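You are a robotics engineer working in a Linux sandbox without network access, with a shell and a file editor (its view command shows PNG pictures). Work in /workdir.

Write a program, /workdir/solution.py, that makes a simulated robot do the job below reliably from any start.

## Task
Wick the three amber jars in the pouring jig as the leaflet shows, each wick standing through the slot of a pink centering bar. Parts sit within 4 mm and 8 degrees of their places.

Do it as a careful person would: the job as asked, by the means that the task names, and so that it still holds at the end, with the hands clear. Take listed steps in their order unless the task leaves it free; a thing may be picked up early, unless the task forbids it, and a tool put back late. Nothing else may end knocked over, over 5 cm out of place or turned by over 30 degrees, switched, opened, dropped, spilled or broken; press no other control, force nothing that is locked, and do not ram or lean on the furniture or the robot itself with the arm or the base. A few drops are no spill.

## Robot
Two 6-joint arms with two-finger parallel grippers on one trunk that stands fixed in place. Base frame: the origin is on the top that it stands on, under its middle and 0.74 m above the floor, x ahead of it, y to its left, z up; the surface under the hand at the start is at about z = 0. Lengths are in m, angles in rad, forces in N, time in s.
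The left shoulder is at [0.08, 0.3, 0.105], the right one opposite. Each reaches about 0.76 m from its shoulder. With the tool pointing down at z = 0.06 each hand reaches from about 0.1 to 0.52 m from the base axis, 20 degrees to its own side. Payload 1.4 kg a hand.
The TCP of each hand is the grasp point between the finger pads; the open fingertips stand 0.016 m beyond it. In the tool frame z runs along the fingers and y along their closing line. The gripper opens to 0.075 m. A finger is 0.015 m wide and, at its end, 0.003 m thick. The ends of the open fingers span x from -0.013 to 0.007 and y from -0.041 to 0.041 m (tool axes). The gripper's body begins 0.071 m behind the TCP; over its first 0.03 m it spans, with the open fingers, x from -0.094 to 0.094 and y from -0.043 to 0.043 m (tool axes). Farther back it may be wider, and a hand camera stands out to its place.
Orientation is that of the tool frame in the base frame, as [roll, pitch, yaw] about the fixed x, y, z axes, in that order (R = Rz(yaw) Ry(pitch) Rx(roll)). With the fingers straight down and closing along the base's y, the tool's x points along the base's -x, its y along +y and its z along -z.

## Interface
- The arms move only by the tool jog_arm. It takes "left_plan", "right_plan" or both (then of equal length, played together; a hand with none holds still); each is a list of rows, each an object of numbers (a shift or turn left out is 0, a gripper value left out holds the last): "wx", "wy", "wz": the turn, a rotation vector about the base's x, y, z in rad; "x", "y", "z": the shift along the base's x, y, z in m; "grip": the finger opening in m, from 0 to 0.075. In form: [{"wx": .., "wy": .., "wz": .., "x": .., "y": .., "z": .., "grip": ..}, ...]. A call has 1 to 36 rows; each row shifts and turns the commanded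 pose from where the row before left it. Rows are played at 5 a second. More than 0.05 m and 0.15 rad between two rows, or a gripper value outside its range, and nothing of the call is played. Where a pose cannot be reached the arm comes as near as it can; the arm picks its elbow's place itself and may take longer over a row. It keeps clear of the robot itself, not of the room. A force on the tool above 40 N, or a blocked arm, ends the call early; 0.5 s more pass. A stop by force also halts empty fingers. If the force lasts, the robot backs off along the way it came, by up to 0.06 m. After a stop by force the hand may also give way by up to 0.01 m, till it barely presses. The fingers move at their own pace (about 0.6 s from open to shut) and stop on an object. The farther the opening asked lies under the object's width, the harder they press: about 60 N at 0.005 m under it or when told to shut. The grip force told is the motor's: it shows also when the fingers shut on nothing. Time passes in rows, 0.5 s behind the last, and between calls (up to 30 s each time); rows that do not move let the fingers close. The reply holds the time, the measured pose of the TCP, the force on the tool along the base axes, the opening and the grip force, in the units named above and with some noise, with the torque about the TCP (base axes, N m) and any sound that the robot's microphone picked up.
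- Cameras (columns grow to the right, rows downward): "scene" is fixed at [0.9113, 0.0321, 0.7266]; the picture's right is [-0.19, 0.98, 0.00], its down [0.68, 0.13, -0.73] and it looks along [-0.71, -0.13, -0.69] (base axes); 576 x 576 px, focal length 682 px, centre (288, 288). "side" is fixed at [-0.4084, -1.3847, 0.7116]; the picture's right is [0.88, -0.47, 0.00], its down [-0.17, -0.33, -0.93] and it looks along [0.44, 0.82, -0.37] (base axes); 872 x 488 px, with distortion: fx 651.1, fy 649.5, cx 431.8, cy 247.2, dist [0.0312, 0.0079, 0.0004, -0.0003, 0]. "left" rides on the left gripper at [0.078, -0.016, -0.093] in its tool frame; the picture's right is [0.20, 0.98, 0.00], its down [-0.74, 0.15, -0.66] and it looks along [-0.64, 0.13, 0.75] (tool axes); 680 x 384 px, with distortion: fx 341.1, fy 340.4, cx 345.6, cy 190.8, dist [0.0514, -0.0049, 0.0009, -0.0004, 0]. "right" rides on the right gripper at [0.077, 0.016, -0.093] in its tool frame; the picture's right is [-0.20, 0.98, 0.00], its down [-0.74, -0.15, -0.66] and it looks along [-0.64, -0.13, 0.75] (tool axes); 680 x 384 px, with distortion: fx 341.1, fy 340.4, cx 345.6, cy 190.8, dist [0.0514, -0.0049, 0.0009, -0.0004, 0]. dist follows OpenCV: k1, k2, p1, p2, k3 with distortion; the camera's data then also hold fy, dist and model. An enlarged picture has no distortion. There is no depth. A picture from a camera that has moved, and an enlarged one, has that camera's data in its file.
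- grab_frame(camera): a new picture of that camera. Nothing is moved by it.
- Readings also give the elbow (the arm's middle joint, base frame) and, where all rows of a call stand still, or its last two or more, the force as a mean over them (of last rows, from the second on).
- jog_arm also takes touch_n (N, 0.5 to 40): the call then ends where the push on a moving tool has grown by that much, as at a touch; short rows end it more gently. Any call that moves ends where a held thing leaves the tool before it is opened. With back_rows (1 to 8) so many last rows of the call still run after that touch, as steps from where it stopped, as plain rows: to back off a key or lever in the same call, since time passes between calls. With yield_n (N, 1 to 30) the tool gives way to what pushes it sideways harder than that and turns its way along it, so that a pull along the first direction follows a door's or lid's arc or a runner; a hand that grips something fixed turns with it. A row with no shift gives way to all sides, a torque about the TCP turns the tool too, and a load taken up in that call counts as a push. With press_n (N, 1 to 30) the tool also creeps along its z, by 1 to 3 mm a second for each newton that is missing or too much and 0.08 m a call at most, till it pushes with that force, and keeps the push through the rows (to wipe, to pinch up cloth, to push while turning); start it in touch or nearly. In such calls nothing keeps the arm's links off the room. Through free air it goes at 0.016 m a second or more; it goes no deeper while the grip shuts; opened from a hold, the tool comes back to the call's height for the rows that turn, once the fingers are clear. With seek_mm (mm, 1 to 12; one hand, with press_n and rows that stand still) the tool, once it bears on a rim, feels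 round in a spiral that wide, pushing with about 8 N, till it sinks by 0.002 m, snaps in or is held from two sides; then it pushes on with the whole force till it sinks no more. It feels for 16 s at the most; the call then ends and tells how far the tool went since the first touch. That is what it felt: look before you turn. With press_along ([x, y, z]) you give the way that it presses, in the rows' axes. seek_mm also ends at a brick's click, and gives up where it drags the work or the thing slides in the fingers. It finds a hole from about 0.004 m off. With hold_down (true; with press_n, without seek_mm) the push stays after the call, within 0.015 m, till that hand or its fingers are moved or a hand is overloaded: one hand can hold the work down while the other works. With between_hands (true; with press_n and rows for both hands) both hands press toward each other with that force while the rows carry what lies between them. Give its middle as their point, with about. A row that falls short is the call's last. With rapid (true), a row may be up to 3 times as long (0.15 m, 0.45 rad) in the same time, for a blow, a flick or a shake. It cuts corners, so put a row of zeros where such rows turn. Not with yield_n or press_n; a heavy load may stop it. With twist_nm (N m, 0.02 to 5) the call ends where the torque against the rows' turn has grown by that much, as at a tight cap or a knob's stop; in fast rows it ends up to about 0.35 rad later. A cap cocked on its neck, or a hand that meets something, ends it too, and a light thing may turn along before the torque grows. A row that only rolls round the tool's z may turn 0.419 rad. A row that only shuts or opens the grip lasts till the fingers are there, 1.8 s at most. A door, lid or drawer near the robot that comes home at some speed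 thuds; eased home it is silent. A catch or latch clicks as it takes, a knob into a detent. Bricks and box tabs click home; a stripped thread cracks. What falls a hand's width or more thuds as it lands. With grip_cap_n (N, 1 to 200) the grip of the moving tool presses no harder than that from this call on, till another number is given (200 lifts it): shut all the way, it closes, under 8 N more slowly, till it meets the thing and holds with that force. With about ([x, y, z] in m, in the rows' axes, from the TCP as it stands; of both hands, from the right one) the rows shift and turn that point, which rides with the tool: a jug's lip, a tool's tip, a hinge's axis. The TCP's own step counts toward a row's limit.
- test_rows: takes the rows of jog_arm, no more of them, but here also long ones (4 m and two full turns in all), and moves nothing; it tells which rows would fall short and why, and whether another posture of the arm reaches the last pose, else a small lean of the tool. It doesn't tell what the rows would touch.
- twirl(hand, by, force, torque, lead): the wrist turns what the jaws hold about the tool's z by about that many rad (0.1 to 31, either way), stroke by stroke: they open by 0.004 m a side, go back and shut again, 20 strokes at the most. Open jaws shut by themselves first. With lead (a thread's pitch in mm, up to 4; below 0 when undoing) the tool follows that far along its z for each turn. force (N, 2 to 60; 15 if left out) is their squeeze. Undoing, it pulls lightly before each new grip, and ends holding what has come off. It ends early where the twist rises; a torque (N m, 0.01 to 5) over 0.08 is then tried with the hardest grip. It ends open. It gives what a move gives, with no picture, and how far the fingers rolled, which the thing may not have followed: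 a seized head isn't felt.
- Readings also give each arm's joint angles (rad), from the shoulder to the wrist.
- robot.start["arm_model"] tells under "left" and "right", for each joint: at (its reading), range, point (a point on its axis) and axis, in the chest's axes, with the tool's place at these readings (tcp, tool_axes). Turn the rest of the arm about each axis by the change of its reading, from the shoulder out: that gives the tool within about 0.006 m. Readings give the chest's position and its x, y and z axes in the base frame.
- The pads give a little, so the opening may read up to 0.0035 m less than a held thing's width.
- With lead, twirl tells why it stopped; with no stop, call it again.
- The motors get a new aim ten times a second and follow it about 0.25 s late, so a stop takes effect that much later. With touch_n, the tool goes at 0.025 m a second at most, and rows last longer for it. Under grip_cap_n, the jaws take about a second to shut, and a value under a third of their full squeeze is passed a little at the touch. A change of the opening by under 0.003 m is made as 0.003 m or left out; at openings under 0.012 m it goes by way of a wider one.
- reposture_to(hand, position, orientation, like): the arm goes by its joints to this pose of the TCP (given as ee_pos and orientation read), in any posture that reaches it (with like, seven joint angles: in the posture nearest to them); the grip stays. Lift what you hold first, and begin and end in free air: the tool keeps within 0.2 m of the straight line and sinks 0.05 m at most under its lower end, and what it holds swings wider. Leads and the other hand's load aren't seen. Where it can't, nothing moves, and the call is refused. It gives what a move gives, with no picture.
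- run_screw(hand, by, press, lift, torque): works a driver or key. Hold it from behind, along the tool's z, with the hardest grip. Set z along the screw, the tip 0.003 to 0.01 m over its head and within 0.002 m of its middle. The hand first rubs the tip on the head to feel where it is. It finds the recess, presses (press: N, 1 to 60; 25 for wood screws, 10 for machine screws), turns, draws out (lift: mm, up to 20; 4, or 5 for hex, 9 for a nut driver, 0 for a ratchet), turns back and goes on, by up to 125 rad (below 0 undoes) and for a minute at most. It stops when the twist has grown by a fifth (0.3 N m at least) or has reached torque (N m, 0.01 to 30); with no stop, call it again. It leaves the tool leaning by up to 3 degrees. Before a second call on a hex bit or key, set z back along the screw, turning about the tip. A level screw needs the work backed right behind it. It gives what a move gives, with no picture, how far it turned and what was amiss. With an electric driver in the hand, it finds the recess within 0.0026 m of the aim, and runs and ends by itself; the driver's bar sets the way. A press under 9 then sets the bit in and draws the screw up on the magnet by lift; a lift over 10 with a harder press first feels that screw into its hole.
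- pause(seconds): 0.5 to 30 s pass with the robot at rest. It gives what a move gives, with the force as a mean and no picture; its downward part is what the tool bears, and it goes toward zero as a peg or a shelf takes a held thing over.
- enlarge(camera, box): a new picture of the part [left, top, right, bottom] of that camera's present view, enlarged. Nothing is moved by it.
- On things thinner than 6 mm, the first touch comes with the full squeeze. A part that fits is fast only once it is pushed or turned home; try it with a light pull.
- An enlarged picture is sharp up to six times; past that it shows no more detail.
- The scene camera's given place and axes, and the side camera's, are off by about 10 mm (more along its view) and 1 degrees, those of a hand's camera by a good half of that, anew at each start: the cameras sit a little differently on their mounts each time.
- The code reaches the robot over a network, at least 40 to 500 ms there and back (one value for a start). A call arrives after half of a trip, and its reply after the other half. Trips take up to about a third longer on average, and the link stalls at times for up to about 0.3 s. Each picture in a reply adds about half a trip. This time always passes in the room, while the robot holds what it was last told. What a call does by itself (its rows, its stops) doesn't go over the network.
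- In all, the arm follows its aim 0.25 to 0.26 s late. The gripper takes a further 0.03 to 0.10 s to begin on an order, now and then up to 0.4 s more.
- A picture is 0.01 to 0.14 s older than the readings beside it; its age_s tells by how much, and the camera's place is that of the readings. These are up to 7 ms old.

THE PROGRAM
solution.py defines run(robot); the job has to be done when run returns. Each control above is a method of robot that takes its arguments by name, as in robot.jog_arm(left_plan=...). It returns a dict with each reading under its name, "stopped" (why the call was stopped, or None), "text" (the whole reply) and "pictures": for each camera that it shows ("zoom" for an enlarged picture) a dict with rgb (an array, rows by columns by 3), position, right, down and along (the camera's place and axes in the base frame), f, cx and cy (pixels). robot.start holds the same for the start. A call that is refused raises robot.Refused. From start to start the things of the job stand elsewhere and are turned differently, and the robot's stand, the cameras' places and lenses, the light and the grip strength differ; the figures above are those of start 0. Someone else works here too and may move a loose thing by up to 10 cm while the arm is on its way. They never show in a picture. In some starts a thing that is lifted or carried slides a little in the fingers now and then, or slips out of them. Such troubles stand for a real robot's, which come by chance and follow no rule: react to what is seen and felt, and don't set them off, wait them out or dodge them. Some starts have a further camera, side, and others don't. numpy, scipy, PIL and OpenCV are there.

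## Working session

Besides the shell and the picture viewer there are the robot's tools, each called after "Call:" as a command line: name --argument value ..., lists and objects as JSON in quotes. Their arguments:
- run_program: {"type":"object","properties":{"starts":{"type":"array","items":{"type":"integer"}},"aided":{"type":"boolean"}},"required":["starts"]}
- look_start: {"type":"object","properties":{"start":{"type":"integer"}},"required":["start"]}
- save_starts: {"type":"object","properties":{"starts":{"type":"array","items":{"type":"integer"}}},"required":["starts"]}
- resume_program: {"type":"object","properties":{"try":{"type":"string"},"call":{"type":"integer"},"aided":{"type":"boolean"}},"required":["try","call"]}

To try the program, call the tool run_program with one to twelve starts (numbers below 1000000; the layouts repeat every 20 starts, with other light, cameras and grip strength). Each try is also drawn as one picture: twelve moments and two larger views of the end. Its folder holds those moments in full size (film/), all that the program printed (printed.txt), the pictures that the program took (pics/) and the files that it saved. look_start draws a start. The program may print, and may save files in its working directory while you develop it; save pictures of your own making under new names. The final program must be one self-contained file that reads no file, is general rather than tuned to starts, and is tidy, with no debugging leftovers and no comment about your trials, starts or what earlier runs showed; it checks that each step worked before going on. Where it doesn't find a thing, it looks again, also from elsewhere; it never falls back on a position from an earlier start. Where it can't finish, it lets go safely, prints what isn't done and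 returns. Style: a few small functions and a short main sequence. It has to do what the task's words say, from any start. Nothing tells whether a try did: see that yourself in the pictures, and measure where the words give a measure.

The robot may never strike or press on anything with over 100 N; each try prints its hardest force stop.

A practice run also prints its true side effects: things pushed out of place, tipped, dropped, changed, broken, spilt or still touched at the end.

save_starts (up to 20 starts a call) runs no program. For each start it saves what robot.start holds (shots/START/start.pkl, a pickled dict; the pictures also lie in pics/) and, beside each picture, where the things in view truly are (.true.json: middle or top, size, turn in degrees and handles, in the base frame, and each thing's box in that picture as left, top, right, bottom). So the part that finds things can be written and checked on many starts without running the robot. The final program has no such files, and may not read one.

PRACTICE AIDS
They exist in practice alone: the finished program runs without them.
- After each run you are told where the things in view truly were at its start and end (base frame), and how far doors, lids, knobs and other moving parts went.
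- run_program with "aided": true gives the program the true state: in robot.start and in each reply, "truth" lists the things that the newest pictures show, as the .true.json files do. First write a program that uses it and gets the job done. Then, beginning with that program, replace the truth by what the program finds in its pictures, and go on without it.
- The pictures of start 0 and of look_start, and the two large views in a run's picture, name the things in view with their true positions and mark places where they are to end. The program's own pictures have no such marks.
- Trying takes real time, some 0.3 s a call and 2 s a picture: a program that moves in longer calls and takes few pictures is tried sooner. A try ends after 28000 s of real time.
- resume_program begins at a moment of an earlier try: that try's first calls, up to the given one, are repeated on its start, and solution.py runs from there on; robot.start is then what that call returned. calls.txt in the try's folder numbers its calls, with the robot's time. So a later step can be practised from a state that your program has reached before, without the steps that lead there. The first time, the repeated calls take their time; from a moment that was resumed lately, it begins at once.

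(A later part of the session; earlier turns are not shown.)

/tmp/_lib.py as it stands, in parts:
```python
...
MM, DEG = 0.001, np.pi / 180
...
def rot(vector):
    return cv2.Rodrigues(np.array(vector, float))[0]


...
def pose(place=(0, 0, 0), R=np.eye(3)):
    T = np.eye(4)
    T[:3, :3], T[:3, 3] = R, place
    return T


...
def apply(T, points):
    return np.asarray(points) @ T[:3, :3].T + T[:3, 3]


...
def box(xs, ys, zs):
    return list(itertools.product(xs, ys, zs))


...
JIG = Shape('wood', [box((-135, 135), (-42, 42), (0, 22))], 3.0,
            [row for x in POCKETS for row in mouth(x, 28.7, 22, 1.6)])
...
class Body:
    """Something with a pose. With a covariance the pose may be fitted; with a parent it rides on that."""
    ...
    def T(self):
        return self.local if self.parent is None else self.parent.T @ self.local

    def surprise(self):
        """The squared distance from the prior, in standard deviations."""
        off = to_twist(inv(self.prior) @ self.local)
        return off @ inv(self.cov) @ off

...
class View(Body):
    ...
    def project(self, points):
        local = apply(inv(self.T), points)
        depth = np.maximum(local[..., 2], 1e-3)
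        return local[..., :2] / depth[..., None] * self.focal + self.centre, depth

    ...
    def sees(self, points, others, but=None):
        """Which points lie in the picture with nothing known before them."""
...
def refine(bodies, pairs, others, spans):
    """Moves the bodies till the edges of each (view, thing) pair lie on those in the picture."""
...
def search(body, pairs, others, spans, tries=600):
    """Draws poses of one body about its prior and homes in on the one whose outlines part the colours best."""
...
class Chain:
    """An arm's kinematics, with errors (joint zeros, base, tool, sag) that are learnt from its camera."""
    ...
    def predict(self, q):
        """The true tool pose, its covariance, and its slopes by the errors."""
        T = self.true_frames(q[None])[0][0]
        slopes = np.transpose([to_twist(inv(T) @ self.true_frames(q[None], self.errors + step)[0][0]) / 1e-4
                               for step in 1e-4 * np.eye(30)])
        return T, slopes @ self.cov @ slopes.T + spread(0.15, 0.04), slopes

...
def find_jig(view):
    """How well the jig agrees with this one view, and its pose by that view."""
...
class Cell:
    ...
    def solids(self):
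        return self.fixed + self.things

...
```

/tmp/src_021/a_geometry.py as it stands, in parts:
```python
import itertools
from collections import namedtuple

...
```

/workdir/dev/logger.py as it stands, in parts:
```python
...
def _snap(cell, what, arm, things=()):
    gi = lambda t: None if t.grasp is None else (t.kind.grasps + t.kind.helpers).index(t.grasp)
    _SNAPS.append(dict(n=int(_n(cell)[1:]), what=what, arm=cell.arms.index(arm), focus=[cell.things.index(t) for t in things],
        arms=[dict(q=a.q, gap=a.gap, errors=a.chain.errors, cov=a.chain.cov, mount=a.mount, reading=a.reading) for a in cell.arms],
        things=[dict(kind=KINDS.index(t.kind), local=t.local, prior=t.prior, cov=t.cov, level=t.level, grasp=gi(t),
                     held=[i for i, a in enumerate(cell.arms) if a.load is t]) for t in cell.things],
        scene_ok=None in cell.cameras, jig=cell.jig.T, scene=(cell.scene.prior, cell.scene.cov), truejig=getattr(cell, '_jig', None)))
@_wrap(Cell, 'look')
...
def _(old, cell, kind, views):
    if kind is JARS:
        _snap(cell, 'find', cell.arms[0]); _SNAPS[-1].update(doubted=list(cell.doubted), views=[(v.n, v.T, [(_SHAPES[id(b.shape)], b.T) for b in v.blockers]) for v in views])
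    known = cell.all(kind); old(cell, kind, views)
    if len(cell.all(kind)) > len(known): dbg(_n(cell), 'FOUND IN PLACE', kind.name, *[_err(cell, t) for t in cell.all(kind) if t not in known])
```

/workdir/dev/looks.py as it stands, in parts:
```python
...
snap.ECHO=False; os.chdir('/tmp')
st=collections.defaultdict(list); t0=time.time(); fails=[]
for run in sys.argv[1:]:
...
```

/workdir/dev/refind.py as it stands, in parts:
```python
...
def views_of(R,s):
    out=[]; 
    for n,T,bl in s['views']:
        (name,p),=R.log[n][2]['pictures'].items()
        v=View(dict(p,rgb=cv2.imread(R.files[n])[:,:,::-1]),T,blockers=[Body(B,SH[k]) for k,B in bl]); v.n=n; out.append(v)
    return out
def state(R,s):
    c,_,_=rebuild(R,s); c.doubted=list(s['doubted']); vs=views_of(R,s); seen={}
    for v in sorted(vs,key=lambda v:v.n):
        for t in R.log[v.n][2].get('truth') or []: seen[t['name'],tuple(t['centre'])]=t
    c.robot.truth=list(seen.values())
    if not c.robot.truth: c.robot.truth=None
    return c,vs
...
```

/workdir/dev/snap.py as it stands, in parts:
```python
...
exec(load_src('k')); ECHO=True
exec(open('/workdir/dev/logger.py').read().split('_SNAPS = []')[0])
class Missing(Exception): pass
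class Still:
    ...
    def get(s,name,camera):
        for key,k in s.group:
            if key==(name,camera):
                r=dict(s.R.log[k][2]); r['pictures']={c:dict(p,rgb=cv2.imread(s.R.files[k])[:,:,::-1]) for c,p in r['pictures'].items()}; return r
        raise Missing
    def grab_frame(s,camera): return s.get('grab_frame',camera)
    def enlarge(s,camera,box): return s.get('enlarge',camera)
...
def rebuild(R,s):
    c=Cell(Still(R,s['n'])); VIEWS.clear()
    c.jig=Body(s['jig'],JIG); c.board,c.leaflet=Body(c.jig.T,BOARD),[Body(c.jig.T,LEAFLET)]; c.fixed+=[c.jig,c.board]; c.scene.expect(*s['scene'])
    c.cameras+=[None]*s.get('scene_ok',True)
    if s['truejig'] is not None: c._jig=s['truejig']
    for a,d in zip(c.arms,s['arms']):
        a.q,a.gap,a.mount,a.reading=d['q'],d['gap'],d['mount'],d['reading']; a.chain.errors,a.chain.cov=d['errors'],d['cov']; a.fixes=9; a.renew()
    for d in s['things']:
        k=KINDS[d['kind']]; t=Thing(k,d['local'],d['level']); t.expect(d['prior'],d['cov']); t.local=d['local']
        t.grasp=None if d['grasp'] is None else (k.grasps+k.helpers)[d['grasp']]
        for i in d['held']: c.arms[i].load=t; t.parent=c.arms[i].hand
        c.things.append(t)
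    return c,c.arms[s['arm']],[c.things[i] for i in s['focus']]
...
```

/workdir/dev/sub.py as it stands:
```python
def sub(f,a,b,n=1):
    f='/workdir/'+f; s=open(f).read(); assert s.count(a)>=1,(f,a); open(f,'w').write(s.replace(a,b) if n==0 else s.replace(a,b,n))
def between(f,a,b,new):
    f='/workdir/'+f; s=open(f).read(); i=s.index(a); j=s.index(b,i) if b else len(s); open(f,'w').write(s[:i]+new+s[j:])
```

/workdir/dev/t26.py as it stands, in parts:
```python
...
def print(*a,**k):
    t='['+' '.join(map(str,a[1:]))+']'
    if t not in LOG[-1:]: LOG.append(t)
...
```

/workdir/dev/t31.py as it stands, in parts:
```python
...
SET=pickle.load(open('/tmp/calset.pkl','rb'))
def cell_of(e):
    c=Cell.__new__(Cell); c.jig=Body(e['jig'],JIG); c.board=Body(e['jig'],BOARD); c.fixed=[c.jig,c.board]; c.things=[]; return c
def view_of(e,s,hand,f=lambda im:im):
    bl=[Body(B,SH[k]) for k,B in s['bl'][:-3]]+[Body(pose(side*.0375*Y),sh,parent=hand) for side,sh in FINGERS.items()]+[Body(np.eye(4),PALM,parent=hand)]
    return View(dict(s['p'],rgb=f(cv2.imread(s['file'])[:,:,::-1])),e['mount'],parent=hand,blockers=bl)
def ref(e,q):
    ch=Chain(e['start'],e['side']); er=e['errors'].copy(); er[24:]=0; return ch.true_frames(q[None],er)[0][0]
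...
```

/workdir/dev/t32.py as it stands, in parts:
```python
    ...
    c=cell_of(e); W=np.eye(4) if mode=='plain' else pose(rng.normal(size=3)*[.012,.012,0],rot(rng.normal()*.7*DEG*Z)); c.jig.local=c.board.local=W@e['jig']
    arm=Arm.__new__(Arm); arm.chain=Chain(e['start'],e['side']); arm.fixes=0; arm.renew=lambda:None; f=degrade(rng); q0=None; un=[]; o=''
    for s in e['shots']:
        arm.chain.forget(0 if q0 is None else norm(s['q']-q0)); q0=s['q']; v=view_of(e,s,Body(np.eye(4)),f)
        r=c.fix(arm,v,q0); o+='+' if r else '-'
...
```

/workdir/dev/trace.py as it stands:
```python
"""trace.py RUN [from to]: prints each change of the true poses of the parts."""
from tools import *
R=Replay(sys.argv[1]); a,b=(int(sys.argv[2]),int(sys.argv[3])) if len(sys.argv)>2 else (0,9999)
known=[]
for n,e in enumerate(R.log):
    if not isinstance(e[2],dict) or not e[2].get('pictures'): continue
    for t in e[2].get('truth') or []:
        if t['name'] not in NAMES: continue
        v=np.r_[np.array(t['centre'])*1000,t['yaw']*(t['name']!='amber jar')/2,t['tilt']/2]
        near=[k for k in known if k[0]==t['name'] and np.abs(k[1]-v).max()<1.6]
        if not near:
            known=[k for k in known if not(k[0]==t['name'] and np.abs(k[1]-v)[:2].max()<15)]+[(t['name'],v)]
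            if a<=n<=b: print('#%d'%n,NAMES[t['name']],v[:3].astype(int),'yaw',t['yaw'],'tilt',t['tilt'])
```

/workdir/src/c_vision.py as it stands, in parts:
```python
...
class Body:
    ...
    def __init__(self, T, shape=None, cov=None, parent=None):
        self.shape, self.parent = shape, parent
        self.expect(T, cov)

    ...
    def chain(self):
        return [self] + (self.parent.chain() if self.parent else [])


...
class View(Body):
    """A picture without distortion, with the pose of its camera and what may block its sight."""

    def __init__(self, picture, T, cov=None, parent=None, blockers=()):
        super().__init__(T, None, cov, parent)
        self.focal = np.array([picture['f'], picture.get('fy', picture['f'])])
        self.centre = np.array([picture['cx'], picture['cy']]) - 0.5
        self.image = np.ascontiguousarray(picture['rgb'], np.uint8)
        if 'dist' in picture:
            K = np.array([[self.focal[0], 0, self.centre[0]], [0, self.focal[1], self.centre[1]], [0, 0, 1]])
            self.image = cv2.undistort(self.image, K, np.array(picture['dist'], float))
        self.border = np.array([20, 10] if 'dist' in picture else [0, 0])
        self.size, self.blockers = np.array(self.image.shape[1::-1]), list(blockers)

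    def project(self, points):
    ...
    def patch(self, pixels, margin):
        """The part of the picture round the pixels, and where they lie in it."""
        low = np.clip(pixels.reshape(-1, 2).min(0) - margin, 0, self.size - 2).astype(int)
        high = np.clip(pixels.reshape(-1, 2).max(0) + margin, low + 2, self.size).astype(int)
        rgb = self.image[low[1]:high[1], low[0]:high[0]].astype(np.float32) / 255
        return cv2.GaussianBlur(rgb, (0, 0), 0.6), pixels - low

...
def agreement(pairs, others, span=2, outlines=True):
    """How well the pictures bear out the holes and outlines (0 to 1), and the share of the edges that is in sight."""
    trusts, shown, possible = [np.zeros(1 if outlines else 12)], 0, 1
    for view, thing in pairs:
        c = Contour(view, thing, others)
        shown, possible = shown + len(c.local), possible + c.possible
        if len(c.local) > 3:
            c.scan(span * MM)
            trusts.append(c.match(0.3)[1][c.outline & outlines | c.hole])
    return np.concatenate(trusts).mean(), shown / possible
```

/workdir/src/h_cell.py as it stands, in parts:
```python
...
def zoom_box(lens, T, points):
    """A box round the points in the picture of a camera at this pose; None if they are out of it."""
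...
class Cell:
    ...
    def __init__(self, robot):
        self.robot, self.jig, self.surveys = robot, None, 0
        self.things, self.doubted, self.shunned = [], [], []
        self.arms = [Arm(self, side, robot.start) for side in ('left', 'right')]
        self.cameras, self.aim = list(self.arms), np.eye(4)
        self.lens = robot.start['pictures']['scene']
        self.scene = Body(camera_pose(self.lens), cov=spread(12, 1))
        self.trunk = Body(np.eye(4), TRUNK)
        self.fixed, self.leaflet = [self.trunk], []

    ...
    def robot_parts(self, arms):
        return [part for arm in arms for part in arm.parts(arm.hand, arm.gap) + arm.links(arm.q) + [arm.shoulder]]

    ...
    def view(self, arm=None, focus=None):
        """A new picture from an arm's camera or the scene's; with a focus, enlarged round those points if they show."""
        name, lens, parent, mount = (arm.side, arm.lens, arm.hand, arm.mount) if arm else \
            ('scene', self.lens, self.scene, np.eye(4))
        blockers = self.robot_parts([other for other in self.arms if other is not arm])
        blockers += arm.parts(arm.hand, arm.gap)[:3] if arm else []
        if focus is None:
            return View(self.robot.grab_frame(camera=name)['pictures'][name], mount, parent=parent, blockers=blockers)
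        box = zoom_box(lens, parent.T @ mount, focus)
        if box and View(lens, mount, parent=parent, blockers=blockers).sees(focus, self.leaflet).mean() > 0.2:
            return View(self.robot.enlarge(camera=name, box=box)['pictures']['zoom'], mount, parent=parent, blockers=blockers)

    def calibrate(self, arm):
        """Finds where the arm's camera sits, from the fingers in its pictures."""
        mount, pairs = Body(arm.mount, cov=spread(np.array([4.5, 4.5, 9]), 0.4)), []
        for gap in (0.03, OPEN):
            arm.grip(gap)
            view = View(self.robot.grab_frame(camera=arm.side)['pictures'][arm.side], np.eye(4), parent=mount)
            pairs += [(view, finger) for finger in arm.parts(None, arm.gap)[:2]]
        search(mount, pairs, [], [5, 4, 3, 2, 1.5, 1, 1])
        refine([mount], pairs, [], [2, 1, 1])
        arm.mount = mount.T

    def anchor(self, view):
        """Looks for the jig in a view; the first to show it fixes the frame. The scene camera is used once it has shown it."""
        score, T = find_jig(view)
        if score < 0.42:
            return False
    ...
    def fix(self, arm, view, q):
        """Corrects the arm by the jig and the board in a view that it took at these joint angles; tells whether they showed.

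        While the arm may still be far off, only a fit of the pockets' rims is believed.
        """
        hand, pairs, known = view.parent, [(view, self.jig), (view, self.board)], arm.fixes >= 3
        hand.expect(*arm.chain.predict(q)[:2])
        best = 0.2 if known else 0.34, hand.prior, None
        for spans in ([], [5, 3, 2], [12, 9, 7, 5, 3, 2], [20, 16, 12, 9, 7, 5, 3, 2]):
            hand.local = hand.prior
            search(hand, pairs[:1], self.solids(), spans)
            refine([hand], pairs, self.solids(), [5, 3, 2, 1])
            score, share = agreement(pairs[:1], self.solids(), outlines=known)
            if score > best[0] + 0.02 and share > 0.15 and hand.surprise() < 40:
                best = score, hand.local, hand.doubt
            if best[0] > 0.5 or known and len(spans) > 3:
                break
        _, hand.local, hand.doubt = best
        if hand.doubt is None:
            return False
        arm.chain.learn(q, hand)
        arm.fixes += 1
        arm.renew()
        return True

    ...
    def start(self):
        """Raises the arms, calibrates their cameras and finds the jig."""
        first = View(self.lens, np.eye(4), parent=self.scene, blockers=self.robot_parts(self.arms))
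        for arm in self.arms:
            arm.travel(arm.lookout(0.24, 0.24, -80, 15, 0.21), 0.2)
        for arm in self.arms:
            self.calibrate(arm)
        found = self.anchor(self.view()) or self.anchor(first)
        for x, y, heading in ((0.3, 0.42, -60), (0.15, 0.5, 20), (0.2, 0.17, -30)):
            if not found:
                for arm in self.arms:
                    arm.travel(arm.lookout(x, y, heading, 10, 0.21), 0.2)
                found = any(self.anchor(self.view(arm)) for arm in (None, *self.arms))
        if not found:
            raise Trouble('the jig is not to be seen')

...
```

View /workdir/view/a.png

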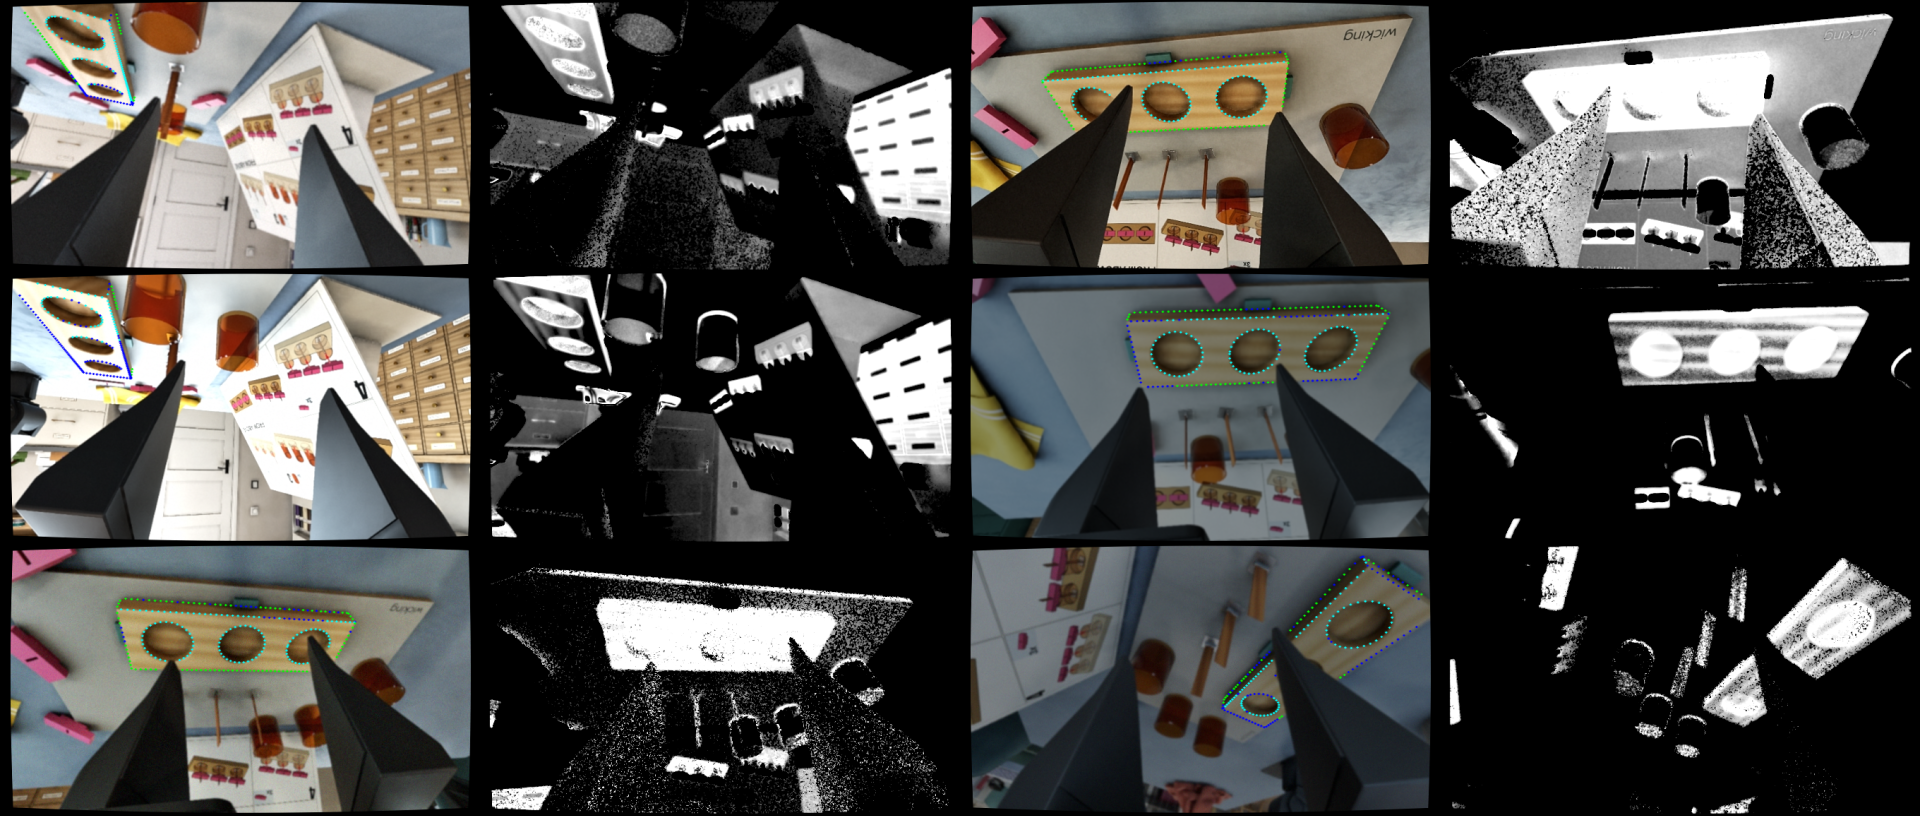

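```bash
cd /workdir/dev; export OMP_NUM_THREADS=1; cat > t34.py <<'EOF'
from t31 import *
o=[]
for e in SET:
    c=cell_of(e); cols=[]
    for s in e['shots']:
        v=view_of(e,s,Body(ref(e,s['q']))); pts=apply(c.jig.T,np.array(box(range(-220,221,20),range(70,190,15),(0,)))*MM); pts=pts[v.sees(pts,[c.jig])]
        if len(pts)>30: px=v.project(pts)[0].astype(int); cols.append(np.median(v.image[px[:,1],px[:,0]],0))
    cols=np.array(cols); r=cols/cols.max(1,keepdims=True); o.append(np.r_[np.median(r,0),cols.max(1).min(),cols.max(1).max(),np.ptp(r,axis=0).max()])
o=np.array(o); print(np.percentile(o,[0,5,25,50,75,95,100],axis=0))
rng=np.random.default_rng(0)
e=[e for e in SET if e['run']=='022_start84' and e['side']=='right'][0]; s=e['shots'][0]; c=cell_of(e)
f=lambda im:np.clip(cv2.GaussianBlur(im.astype(np.float32),(0,0),.8)+rng.normal(size=im.shape)*6,0,255).astype(np.uint8)
for k in range(8):
    W=pose(rng.normal(size=3)*[.012,.012,0],rot(rng.normal()*.7*DEG*Z)); c.jig.local=c.board.local=W@e['jig']; T=W@ref(e,s['q'])
    T0,cov,_=Chain(e['start'],'right').predict(s['q']); hand=Body(T0,cov=cov); v=view_of(e,s,hand,f); pairs=[(v,c.jig),(v,c.board)]; pts=apply(c.jig.T,JIG.cloud)
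    hand.local=T; P=v.project(pts)[0]; su=hand.surprise(); err=lambda:norm(v.project(pts)[0]-P,axis=1).mean(); o=[]
    for spans in ([], [5, 3, 2], [12, 9, 7, 5, 3, 2], [20, 16, 12, 9, 7, 5, 3, 2]):
        hand.local=T0; search(hand,pairs[:1],c.solids(),spans); a=err(); refine([hand],pairs,c.solids(),[5,3,2,1]); o.append('%.0f>%.0f'%(a,err()))
    hand.local=T0; sc,J=find_jig(v); hand.local=c.jig.T@inv(J)@T0 if J is not None else T0
    print('surprise %.0f'%su,*o,'find_jig %.2f %.0f'%(sc,err()))
EOF
python3 t34.py
```

```text
[[  0.87   0.91   0.83 112.   141.     0.02]
 [  0.88   0.94   0.88 120.3  159.15   0.03]
 [  0.96   0.96   0.92 136.75 178.88   0.04]
 [  0.99   0.98   0.97 145.   193.     0.06]
 [  1.     1.     0.99 154.25 204.5    0.09]
 [  1.     1.     1.   170.43 222.     0.36]
 [  1.     1.     1.   187.   253.     0.65]]
surprise 4 47>45 2>1 2>1 2>1 find_jig 0.43 1
surprise 4 45>44 2>1 2>1 2>1 find_jig 0.44 1
surprise 5 47>45 2>1 2>1 2>1 find_jig 0.43 1
surprise 6 55>53 2>1 2>1 2>1 find_jig 0.43 1
surprise 4 24>25 2>1 2>1 2>1 find_jig 0.43 1
surprise 4 34>34 4>1 2>1 2>1 find_jig 0.43 1
surprise 7 63>62 3>1 2>1 2>1 find_jig 0.43 1
surprise 6 47>44 6>1 2>1 2>1 find_jig 0.43 1
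```

```bash
cd /workdir/dev; export OMP_NUM_THREADS=1; cat > /tmp/e.py <<'EOF'
from sub import *
sub('src/c_vision.py','''np.zeros(1 if outlines else 12)''','''np.zeros(1 if outlines else 6)''')
sub('src/c_vision.py','''        self.size, self.blockers = np.array(self.image.shape[1::-1]), list(blockers)
''','''        self.size, self.blockers, self.white = np.array(self.image.shape[1::-1]), list(blockers), 255
''')
sub('src/c_vision.py','''        rgb = self.image[low[1]:high[1], low[0]:high[0]].astype(np.float32) / 255
''','''        rgb = np.minimum(self.image[low[1]:high[1], low[0]:high[0]] / np.float32(self.white), 1)
''')
between('src/h_cell.py','''        if focus is None:
            return View(''','''    def calibrate(''','''        if focus is None:
            picture = self.robot.grab_frame(camera=name)['pictures'][name]
        else:
            box = zoom_box(lens, parent.T @ mount, focus)
            if not box or View(lens, mount, parent, blockers).sees(focus, self.leaflet).mean() < 0.2:
                return None
            picture = self.robot.enlarge(camera=name, box=box)['pictures']['zoom']
        return self.balanced(View(picture, mount, parent, blockers), self.greys[name])

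    def balanced(self, view, greys):
        """Takes the colour cast out of a view, by how the grey board looks to its camera."""
        if self.jig and len(greys) < 9:
            points = apply(self.jig.T, np.array(box(range(-220, 221, 20), range(70, 190, 15), (0,))) * MM)
            columns, rows = view.project(points[view.sees(points, self.solids())])[0].astype(int).T
            greys += [np.median(view.image[rows, columns], 0) + 1] if len(rows) > 60 else []
        if greys:
            grey = np.median(greys, 0)
            view.white = 255 * np.clip(grey / grey.max(), 0.75, 1) * np.clip(grey.max() / 165, 0.6, 1)
        return view

''')
sub('src/c_vision.py','''    def __init__(self, picture, T, cov=None, parent=None, blockers=()):
        super().__init__(T, None, cov, parent)''','''    def __init__(self, picture, T, parent, blockers=()):
        super().__init__(T, parent=parent)''')
sub('src/h_cell.py','''np.eye(4), parent=mount)''','''np.eye(4), mount)''')
sub('src/h_cell.py','''View(self.lens, np.eye(4), parent=self.scene, blockers=self.robot_parts(self.arms))''','''View(self.lens, np.eye(4), self.scene, self.robot_parts(self.arms))''')
sub('src/h_cell.py','''        self.cameras, self.aim = list(self.arms), np.eye(4)
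''','''        self.cameras, self.greys, self.aim = list(self.arms), defaultdict(list), np.eye(4)
''')
sub('src/a_geometry.py','import namedtuple','import defaultdict, namedtuple')
sub('src/h_cell.py','''        best = 0.2 if known else 0.34, hand.prior, None
''','''        best = 0.2, hand.prior, None
''')
sub('src/h_cell.py','''            score, share = agreement(pairs[:1], self.solids(), outlines=known)
''','''            rims, share = agreement(pairs[:1], self.solids(), outlines=False)
            score = max(rims - 0.1, known and agreement(pairs[:1], self.solids())[0])
''')
sub('src/h_cell.py','''if best[0] > 0.5 or known''','''if best[0] > 0.45 or known''')
sub('dev/t32.py','''v=view_of(e,s,Body(np.eye(4)),f)''','''v=c.balanced(view_of(e,s,Body(arm.chain.predict(q0)[0]),f),greys)''')
sub('dev/t32.py','''q0=None; un=[]''','''q0=None; greys=[]; un=[]''')
sub('dev/logger.py',"scene_ok=None in cell.cameras,","scene_ok=None in cell.cameras, greys={k: list(v) for k, v in cell.greys.items()},")
sub('dev/logger.py',"for b in v.blockers]) for v in views])","for b in v.blockers]) for v in views], whites=[v.white for v in views])")
sub('dev/snap.py',"    if s['truejig'] is not None","    c.greys=R.__dict__.setdefault('greys',c.greys); c.greys.update(s.get('greys',{}))\n    if s['truejig'] is not None")
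sub('dev/refind.py',"T,blockers=[","T,None,[")
sub('dev/refind.py',"vs=views_of(R,s); seen={}","vs=views_of(R,s); seen={}\n    for v in vs: c.balanced(v,c.greys[R.log[v.n][1]['camera']])")
EOF
PYTHONPATH=. python3 /tmp/e.py; (python3 t32.py 0 plain; python3 t32.py 0 hard) > /tmp/c0.txt 2>&1 & (python3 t32.py 1 plain; python3 t32.py 1 hard) > /tmp/c1.txt 2>&1; wait; cat /tmp/c0.txt /tmp/c1.txt
```

```text
24 median 1.0 65s
018_start74 left ++--+ +- 4.4 (array([1.52, 1.54, 1.39]), np.float64(0.8), np.int64(0))
022_start83 left -++-+ ++ 1.5 (array([1.34, 1.39, 1.5 ]), np.float64(0.8), np.int64(0))
24 median 1.3 107s
022_start80 right +++-+ - 56.9 
24 median 0.9 57s
021_start88 right -++-+ +- 2.2 (array([1.28, 1.16, 1.28]), np.float64(1.3), np.int64(3))
021_start95 right --+-+ ++- 1.5 (array([1.52, 1.51, 1.44]), np.float64(1.3), np.int64(3))
021_start98 right -++-+ +- 1.8 (array([1.49, 1.47, 1.44]), np.float64(1.3), np.int64(3))
022_start80 right ----- ----- 56.0 (array([1.22, 1.17, 1.32]), np.float64(0.01), np.int64(3))
24 median 1.1 106s
```

```bash
cd /workdir/dev; export OMP_NUM_THREADS=1; sed -i "s/^st=collections/if os.environ.get('NOWB'): snap.Cell.balanced=lambda s,v,g:v\nst=collections/" looks.py; R="021_start82 021_start95 021_start98 022_start83 022_start84 022_start92 018_start61"; (NOWB=1 timeout 570 python3 looks.py $R > /tmp/l0.txt 2>&1 &); timeout 570 python3 looks.py $R > /tmp/l1.txt 2>&1; sleep 10; cat /tmp/l0.txt /tmp/l1.txt
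```

```text
bar        n96 xy mean 0.43 p95 0.83  z mean 0.16 p95 0.40  score mean 0.79 p5 0.70  bad 0
bar-held   n57 xy mean 0.61 p95 1.22  z mean 0.34 p95 0.70  score mean 0.73 p5 0.66  bad 0
fix        n238 ok 188
jar        n192 xy mean 0.56 p95 1.18  z mean 0.28 p95 1.10  score mean 0.60 p5 0.43  bad 1
jar-held   n48 xy mean 0.58 p95 1.18  z mean 1.01 p95 1.60  score mean 0.50 p5 0.41  bad 1
wick       n137 xy mean 0.56 p95 1.40  z mean 0.27 p95 0.70  score mean 0.76 p5 0.55  bad 0
wick-held  n47 xy mean 0.52 p95 0.93  z mean 0.27 p95 0.60  score mean 0.74 p5 0.59  bad 0
363 s unfixed 82:129 82:187 82:242 82:327 82:476 95:38 95:44 95:53 95:159 95:204 95:316 95:558 98:83 98:100 98:110 98:176 98:219 98:275 98:339 98:570 83:231 83:279 83:336 83:398 83:606 84:80 84:127 84:193 84:246 84:299 84:623 92:97 92:151 92:199 92:258 92:312 92:368 92:429 61:37 61:57 61:148 61:202 61:221 61:230 61:331 61:390 61:445 61:564 61:643 61:660
bar        n96 xy mean 0.43 p95 0.82  z mean 0.17 p95 0.40  score mean 0.79 p5 0.71  bad 0
bar-held   n57 xy mean 0.61 p95 1.28  z mean 0.34 p95 0.70  score mean 0.73 p5 0.67  bad 0
fix        n238 ok 189
jar        n192 xy mean 0.56 p95 1.23  z mean 0.28 p95 1.10  score mean 0.61 p5 0.44  bad 1
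jar-held   n48 xy mean 0.57 p95 1.18  z mean 1.01 p95 1.60  score mean 0.50 p5 0.41  bad 1
wick       n137 xy mean 0.56 p95 1.37  z mean 0.27 p95 0.70  score mean 0.77 p5 0.56  bad 0
wick-held  n47 xy mean 0.51 p95 0.94  z mean 0.26 p95 0.60  score mean 0.75 p5 0.63  bad 0
366 s unfixed 82:129 82:187 82:242 82:327 82:476 95:38 95:44 95:53 95:159 95:204 95:316 95:558 98:83 98:100 98:110 98:176 98:219 98:275 98:339 98:570 83:231 83:279 83:336 83:398 83:606 84:80 84:127 84:193 84:246 84:299 92:97 92:151 92:199 92:258 92:312 92:368 92:429 61:37 61:57 61:148 61:202 61:221 61:230 61:331 61:390 61:445 61:564 61:643 61:660
```

```bash
cd /workdir/dev; grep -n -B12 -A14 "TROUBLE" ../runs/022_start83/dbg.txt | cut -c1-220 | head -70; python3 trace.py 022_start83 | sed -n 10,22p; echo; grep -n -A200 "PLAN right bar" ../runs/022_start84/dbg.txt | grep -E "PLAN|look" | cut -c1-330 | tail -32
```

```text
10-#25   fix True [-20.3 6.6 5.8|-0.4 0.2 -0.9]
11-#27   fix True [-3.6 -0.3 -4.0|0.5 -0.1 -0.1]
12-#30   fix True [0.5 -0.1 -3.3|-0.7 -0.3 -0.1]
13-#33   fix False [0.0 0.0 0.0|0.0 0.0 0.0]
14-#35   fix True [1.9 -0.2 -0.8|0.2 -0.2 0.1]
15-#36 FIND jar 0 -> 3 err(0.4 -0.0 0.1 t0/0 z42) err(0.2 -0.0 0.9 t1/0 z42) err(2.0 -5.2 1.3 t2/0 z30)
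16-#36 FIND wick 0 -> 3 err(0.1 0.3 0.3 y0 t0/0 z58) err(0.4 0.1 -0.2 y1 t0/0 z58) err(-0.1 0.1 0.2 y-4 t0/0 z58)
17-#36 FIND bar 0 -> 3 err(-0.0 -0.2 0.0 y0 t0/0 z20) err(0.1 -0.6 -0.6 y0 t0/0 z20) err(0.0 -0.8 -0.9 y-0 t0/0 z8)
18-#72 PLAN right jar [158.  13.  31.] -> [251. -98.  48.]  g1 cost 0.5
19-#72   grip 74.0 -> 75.0 [-0.0 0.0 0.0|-0.0 0.0 -0.0]
20-#74   fix True [0.6 -0.2 1.0|0.1 0.1 0.0]
21-#75   look hand [-0.0 0.0 -0.2|-0.0 0.1 0.0] | jar 0.38 err(-0.0 0.2 0.3 t0/0 z30) d[-2.6 -5.1 -1.0|-0.1 0.3 0.0]
22:TROUBLE a jar is not where it was
23-#79   fix False [-0.0 0.0 0.0|-0.0 0.0 0.0]
24-#80   fix True [0.0 0.0 0.1|0.0 -0.0 -0.0]
25-#81   grip 75.0 -> 75.0 [-0.0 0.0 0.0|-0.0 0.0 -0.0]
26-#82   fix True [-0.1 -0.1 0.2|-0.1 -0.0 -0.1]
27-#84 FIND jar 2 -> 3 err(0.1 1.1 0.1 t1/0 z30)
28-#108 PLAN right jar [156.  19.  30.] -> [251. -10.  48.]  g1 cost 0.6
29-#108   grip 74.0 -> 75.0 [-0.0 0.0 0.0|0.0 0.0 -0.0]
30-#110   fix True [-0.3 0.1 -0.8|0.1 -0.1 0.0]
31-#111   look hand [0.0 0.1 -0.3|-0.0 0.0 0.0] | jar 0.45 err(-0.2 0.1 -0.0 t0/0 z30) d[-0.2 -1.0 -0.1|0.1 0.1 -0.0]
32-#113 #114   settle [-0.1 -0.7 1.3|0.3 0.2 0.3]
33-#114   look hand [0.1 0.7 0.1|-0.1 0.1 -0.1] | jar 0.42 err(-0.2 0.2 0.1 t0/0 z30) d[-0.1 0.1 0.1|0.2 0.2 -0.0]
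34-#116 #121   advance short -0.6 [-0.1 0.2 0.6|0.1 -0.1 -0.2]
35-#122   grip 0.0 -> 54.9 [-0.1 0.1 0.3|0.0 0.1 0.2]
36-#125   fix True [-0.5 -0.3 -0.4|0.1 -0.1 0.0]
--
39-#129   look hand [-0.1 -0.5 0.0|0.0 0.0 0.1] | jar 0.43 err(-0.3 -0.2 1.6 t0/0 z71) held[0.8 0.3 -2.0|-0.2 -0.2 -0.1]
40-#132 #141   advance short 0.9 [-0.2 -0.8 -0.8|-0.2 -0.2 0.1]
41-#142   grip 67.0 -> 67.0 [-0.2 -0.4 -0.5|0.1 -0.1 0.1]
42-#144   look hand [0.0 0.5 0.5|-0.0 0.1 -0.1] | jar 0.61 err(-0.3 0.3 0.3 t0/0 z48) d[0.5 0.3 -0.6|0.2 -0.0 0.0]
43-#149   grip 4.0 -> 3.5 [-0.5 -0.8 -0.4|0.1 0.2 0.4]
44-#149 #156   advance short -1.9 [1.1 0.4 1.7|-0.1 0.0 -0.1]
45-#159   grip 75.0 -> 74.9 [-0.5 0.5 -0.3|-0.3 -0.3 0.1]
46-#160   fix True [0.2 -0.2 0.1|0.0 0.0 -0.1]
47-#160 PLAN left jar [353. 102.  43.] -> [251.  78.  48.]  g1 cost 0.6
48-#160   grip 74.0 -> 74.6 [-0.0 0.0 0.0|0.0 -0.0 0.0]
49-#162   fix True [1.5 0.3 -0.0|-0.0 -0.1 0.1]
50-#163   look hand [0.2 0.5 -0.9|0.1 0.2 -0.0] | jar 0.37 err(-0.1 0.6 0.6 t1/0 z42) d[0.7 -0.2 -0.3|0.3 -0.6 0.0]
51:TROUBLE a jar is not where it was
52-#167   fix True [0.1 0.0 0.3|-0.0 -0.0 0.0]
53-#168   fix True [0.0 0.0 0.1|0.0 -0.0 0.0]
54-#169   grip 75.0 -> 74.6 [-0.0 0.0 0.0|-0.0 -0.0 0.0]
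55-#170   fix True [0.1 0.9 0.0|-0.1 0.2 0.1]
56-#174 FIND jar 2 -> 3 err(0.0 -2.6 -0.4 t1/0 z42)
57-#174 PLAN left jar [353. 100.  42.] -> [251.  78.  48.]  g1 cost 0.7
58-#174   grip 74.0 -> 74.6 [0.0 -0.0 0.0|-0.0 -0.0 0.0]
59-#176   fix True [0.4 -0.1 0.5|-0.1 -0.1 -0.0]
60-#177   look hand [0.1 0.1 -0.3|0.0 0.1 -0.0] | jar 0.35 err(-0.1 0.7 0.5 t1/0 z42) d[1.8 2.8 0.9|0.6 0.4 0.0]
61-#180 #182   settle [0.2 -0.2 1.3|0.2 0.0 -0.3]
62-#182   look hand [0.0 -0.2 0.0|-0.0 0.0 0.0] | jar 0.29 err(0.3 0.3 1.1 t1/0 z42) d[0.2 -0.5 0.6|1.0 0.5 0.0]
63-#185 #190   advance short -0.2 [0.2 -0.8 0.2|-0.0 -0.0 -0.1]
64-#191   grip 0.0 -> 55.3 [0.2 -0.0 0.2|0.1 0.0 0.0]
65-#194   fix True [0.1 0.1 0.6|-0.1 -0.0 -0.1]
#124 jar [229 -23  78] yaw 104.0 tilt 1
#129 jar [231 -20  71] yaw 104.0 tilt 0
#144 jar [231 -20  48] yaw 104.0 tilt 0
#193 jar [231  68  77] yaw 95.0 tilt 0
#202 jar [231  68  71] yaw 95.0 tilt 2
#215 jar [231  68  48] yaw 96.0 tilt 0
#250 jar [ 230 -110   77] yaw -67.0 tilt 1
#256 jar [ 231 -107   72] yaw -68.0 tilt 0
#270 jar [ 230 -107   48] yaw -67.0 tilt 0
#298 wick [ 231 -109  141] yaw -90.0 tilt 0
#304 wick [ 230 -107  134] yaw -91.0 tilt 0
#327 wick [ 230 -106   69] yaw -90.0 tilt 0
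#353 wick [226 -21 137] yaw -90.0 tilt 1

156-#454   look hand [-0.1 0.1 -0.3|-0.0 0.1 0.0] | bar 0.76 err(0.4 -0.2 0.6 y0 t3/3 z138) held[-0.7 0.3 0.2|2.0 -1.2 -0.1] | jar 0.73 err(-0.4 -0.0 0.2 t0/0 z48) d[0.1 -0.3 0.2|-0.4 -0.1 0.0] | wick 0.62 err(-0.0 0.4 0.1 y-1 t0/0 z69) d[0.1 -0.0 -0.0|-0.2 0.2 -1.4]
158-#462   look hand [0.4 -0.0 0.4|-0.1 0.1 0.0] | bar 0.75 err(-0.2 -0.4 0.6 y0 t0/0 z131) held[-0.7 0.3 0.3|2.4 -1.1 -0.2] | jar 0.69 err(-0.3 0.2 0.6 t1/0 z48) d[-0.1 0.2 0.5|0.6 0.2 0.0] | wick 0.63 err(0.1 0.6 0.2 y-2 t0/0 z69) d[-0.2 0.1 0.1|-0.2 0.1 -0.4]
166-#489   look hand [-0.5 0.4 0.6|-0.0 -0.1 -0.1] | bar 0.83 err(-0.0 -0.0 0.2 y-0 t0/0 z81) d[-0.6 -0.4 0.3|-0.2 -0.0 0.9]
169:#495 PLAN right bar [ 445. -221.   17.] -> [251.  37.  81.]  g6 cost 3.5
172-#499   look hand [-0.0 -0.3 0.2|-0.1 0.0 -0.0] | bar 0.86 err(0.8 -0.1 -0.1 y1 t22/22 z18) d[0.1 0.9 1.0|1.6 0.2 0.1]
174-#503   look hand [0.4 -0.2 -0.1|0.0 -0.0 -0.0] | bar 0.85 err(0.9 0.5 0.0 y1 t22/22 z18) d[0.6 0.1 -0.1|-0.2 0.1 0.1]
178-#515   look hand [0.1 -0.2 -0.3|-0.1 0.0 0.1] | bar 0.69 err(-0.2 -0.5 0.1 y-1 t1/0 z137) held[-0.6 0.2 -0.9|-0.0 0.3 -0.2] | jar 0.61 err(0.5 -0.3 0.3 t0/0 z48) d[0.2 -0.2 0.2|-0.2 -0.2 0.0] | wick 0.70 err(-0.6 -1.3 -0.3 y-3 t0/0 z69) d[1.8 -0.3 -0.2|0.3 0.3 -2.6]
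180-#519   look hand [-0.2 0.6 0.1|-0.1 -0.0 -0.0] | bar 0.73 err(-0.0 -0.4 0.7 y0 t0/0 z131) held[-0.6 0.3 -0.9|-0.2 0.3 -0.2] | jar 0.59 err(0.5 -0.5 0.3 t0/0 z48) d[0.2 -0.1 0.1|-0.2 -0.1 0.0] | wick 0.74 err(-0.7 -2.0 -0.3 y-5 t0/0 z69) d[0.7 -0.1 0.0|0.3 0.2 -2.1]
182-#527   look hand [0.0 -0.2 -0.3|0.1 -0.0 0.0] | bar 0.72 err(-0.1 -0.4 -0.0 y-0 t0/0 z132) held[-0.6 0.3 -1.0|-0.2 0.3 -0.2] | jar 0.60 err(0.4 -0.4 0.3 t0/0 z48) d[-0.1 0.0 -0.1|-0.3 -0.1 0.0] | wick 0.73 err(-0.7 -1.8 -0.3 y-8 t0/0 z69) d[-0.3 0.0 0.0|0.4 -0.2 -2.8]
190-#554   look hand [-0.3 0.3 -0.0|-0.0 -0.1 -0.1] | bar 0.67 err(-0.3 -0.3 0.2 y-0 t1/0 z81) d[-0.7 -1.1 0.2|0.8 -0.1 -0.1]
193-#560 PLAN left bar [251.  36.  81.] -> [355. 237.  20.] relay g4 cost 2.1
196-#564   look hand [0.3 0.1 -0.0|0.0 -0.0 0.1] | bar 0.82 err(-0.4 -0.0 0.2 y-0 t0/0 z81) d[0.3 0.1 -0.0|-0.4 -0.1 -0.0]
198-#569   look hand [0.5 0.7 -0.2|-0.0 -0.0 -0.1] | bar 0.82 err(-0.4 -0.2 0.2 y-0 t0/0 z81) d[-0.2 0.0 0.0|-0.3 -0.2 -0.1]
202-#581   look hand [0.2 -0.0 -0.0|-0.0 -0.0 -0.0] | bar 0.85 err(0.7 0.1 -0.1 y0 t0/0 z34) held[-0.6 -0.1 1.0|0.2 -0.3 1.4]
204-#587   look hand [-0.2 -0.6 -0.1|0.0 -0.1 0.0] | bar 0.84 err(0.4 0.4 0.3 y-0 t0/0 z29) held[-0.6 -0.1 1.2|0.2 -0.5 1.5]
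207-#596   look hand [0.1 -0.5 0.3|0.1 -0.0 0.0] | bar 0.87 err(0.3 0.1 0.0 y-0 t0/0 z20) d[-0.2 0.2 0.0|-0.0 0.1 1.1]
210-#602 PLAN left wick [250.  33.  69.] -> [251.  37.  69.]  g2 cost 1.5
213-#607   look hand [0.0 0.1 0.1|0.0 -0.0 -0.0] | wick 0.70 err(-0.2 0.0 -0.0 y2 t0/0 z69) d[-3.7 -1.1 0.2|0.2 -0.2 8.0]
215-#612   look hand [0.4 -0.3 -0.2|-0.1 -0.0 -0.0] | wick 0.70 err(-0.3 0.5 -0.2 y0 t0/0 z69) d[-0.4 -0.1 -0.1|0.2 0.1 -1.7]
219-#624   look hand [0.2 -0.7 -0.3|0.1 -0.0 0.1] | wick 0.72 err(-0.2 0.3 0.3 y0 t0/0 z137) held[0.2 -0.1 -0.3|-0.3 0.0 -0.2] | jar 0.67 err(0.6 0.4 0.0 t0/0 z48) d[-0.3 -0.8 -0.3|-0.0 0.0 0.0]
221-#629   look hand [-0.2 0.5 0.5|-0.1 0.0 -0.1] | wick 0.73 err(0.1 -0.3 -0.3 y0 t0/0 z133) held[0.1 -0.1 0.5|-0.4 -0.1 -0.5] | jar 0.69 err(0.5 0.2 0.0 t0/0 z48) d[0.1 -0.2 -0.0|-0.2 -0.0 -0.0]
223-#637   look hand [0.2 -0.2 -0.3|0.0 -0.0 0.1] | wick 0.73 err(-0.1 0.2 0.3 y1 t0/0 z134) held[0.4 -0.1 -0.2|-0.3 -0.1 -0.2] | jar 0.69 err(0.6 0.4 0.0 t0/0 z48) d[-0.1 0.1 -0.0|-0.2 -0.0 0.0]
226-#660   look hand [-0.7 0.5 -0.5|0.0 -0.1 -0.1] | wick 0.74 err(0.5 0.1 -0.0 y0 t0/0 z69) d[0.3 0.5 -0.4|0.1 0.2 0.3]
229-#667 PLAN left bar [356. 236.  20.] -> [251.  37.  81.]  g4 cost 2.1
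232-#671   look hand [0.1 0.2 0.2|0.0 -0.0 0.0] | bar 0.87 err(0.3 0.0 0.1 y-0 t0/0 z20) d[0.0 -0.1 0.0|0.1 0.1 -0.0]
234-#675   look hand [0.0 0.2 0.1|0.0 -0.0 -0.0] | bar 0.88 err(0.3 0.0 0.0 y-0 t0/0 z20) d[-0.0 -0.0 -0.0|0.1 0.1 -0.0]
238-#688   look hand [0.5 0.1 -0.1|0.1 -0.1 0.0] | bar 0.75 err(0.5 0.0 0.4 y0 t0/0 z136) held[-0.5 -0.0 -0.7|0.4 -0.3 0.1] | jar 0.70 err(0.5 0.3 0.1 t0/0 z48) d[0.1 -0.1 0.1|-0.1 0.1 -0.0] | wick 0.70 err(0.5 0.5 -0.1 y-1 t1/0 z69) d[-0.4 -0.1 -0.1|-0.0 0.5 -1.1]
240-#694   look hand [-0.1 0.5 -0.3|-0.0 -0.1 0.0] | bar 0.77 err(0.3 -0.3 0.2 y-0 t0/0 z132) held[-0.5 -0.1 -0.7|0.4 -0.3 0.2] | jar 0.69 err(0.6 0.4 0.1 t0/0 z48) d[-0.1 0.1 0.0|-0.0 0.0 -0.0] | wick 0.73 err(0.5 0.3 -0.1 y1 t0/0 z69) d[0.2 0.1 -0.0|0.1 0.2 1.9]
248-#724   look hand [-0.7 -0.4 0.1|0.0 -0.1 0.1] | bar 0.85 err(0.0 -0.2 0.2 y0 t0/0 z81) d[0.1 -0.0 -0.0|0.2 0.1 -0.1]
251-#730   look hand [-0.0 0.2 0.2|0.1 0.0 -0.0] | jar 0.73 err(-0.4 0.4 0.2 t0/0 z48) d[0.5 -0.6 -0.5|-0.1 0.0 0.0] | wick 0.82 err(0.1 -0.0 0.0 y-0 t0/0 z69) d[0.6 0.0 -0.1|0.1 0.4 2.5] | bar 0.76 err(0.1 0.1 0.1 y-0 t0/0 z81) d[0.1 -0.1 -0.1|-0.4 -0.1 0.1]
252-#733   look hand [0.1 0.1 0.0|0.0 -0.0 -0.0] | jar 0.51 err(-0.4 -1.1 1.2 t0/0 z48) d[-0.4 0.3 1.1|0.0 -0.3 -0.0] | wick 0.89 err(0.1 0.4 -0.0 y-1 t0/0 z69) d[-1.1 0.7 0.1|-0.1 -0.1 -1.0] | bar 0.72 err(0.1 -0.1 0.1 y0 t0/0 z81) d[-0.2 0.1 -0.2|-0.3 -0.0 0.0]
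253-#736   look hand [0.1 0.1 -0.0|0.0 -0.0 -0.0] | jar 0.64 err(0.6 0.1 0.2 t0/0 z48) d[0.4 -0.3 -0.6|-0.0 0.1 0.0] | wick 0.91 err(-0.3 0.1 0.1 y-0 t0/0 z69) d[-1.3 0.4 -0.0|-0.0 -0.2 3.5] | bar 0.74 err(-0.2 0.2 0.2 y-0 t0/0 z81) d[-0.0 -0.3 0.0|-0.2 0.1 -0.0]
```

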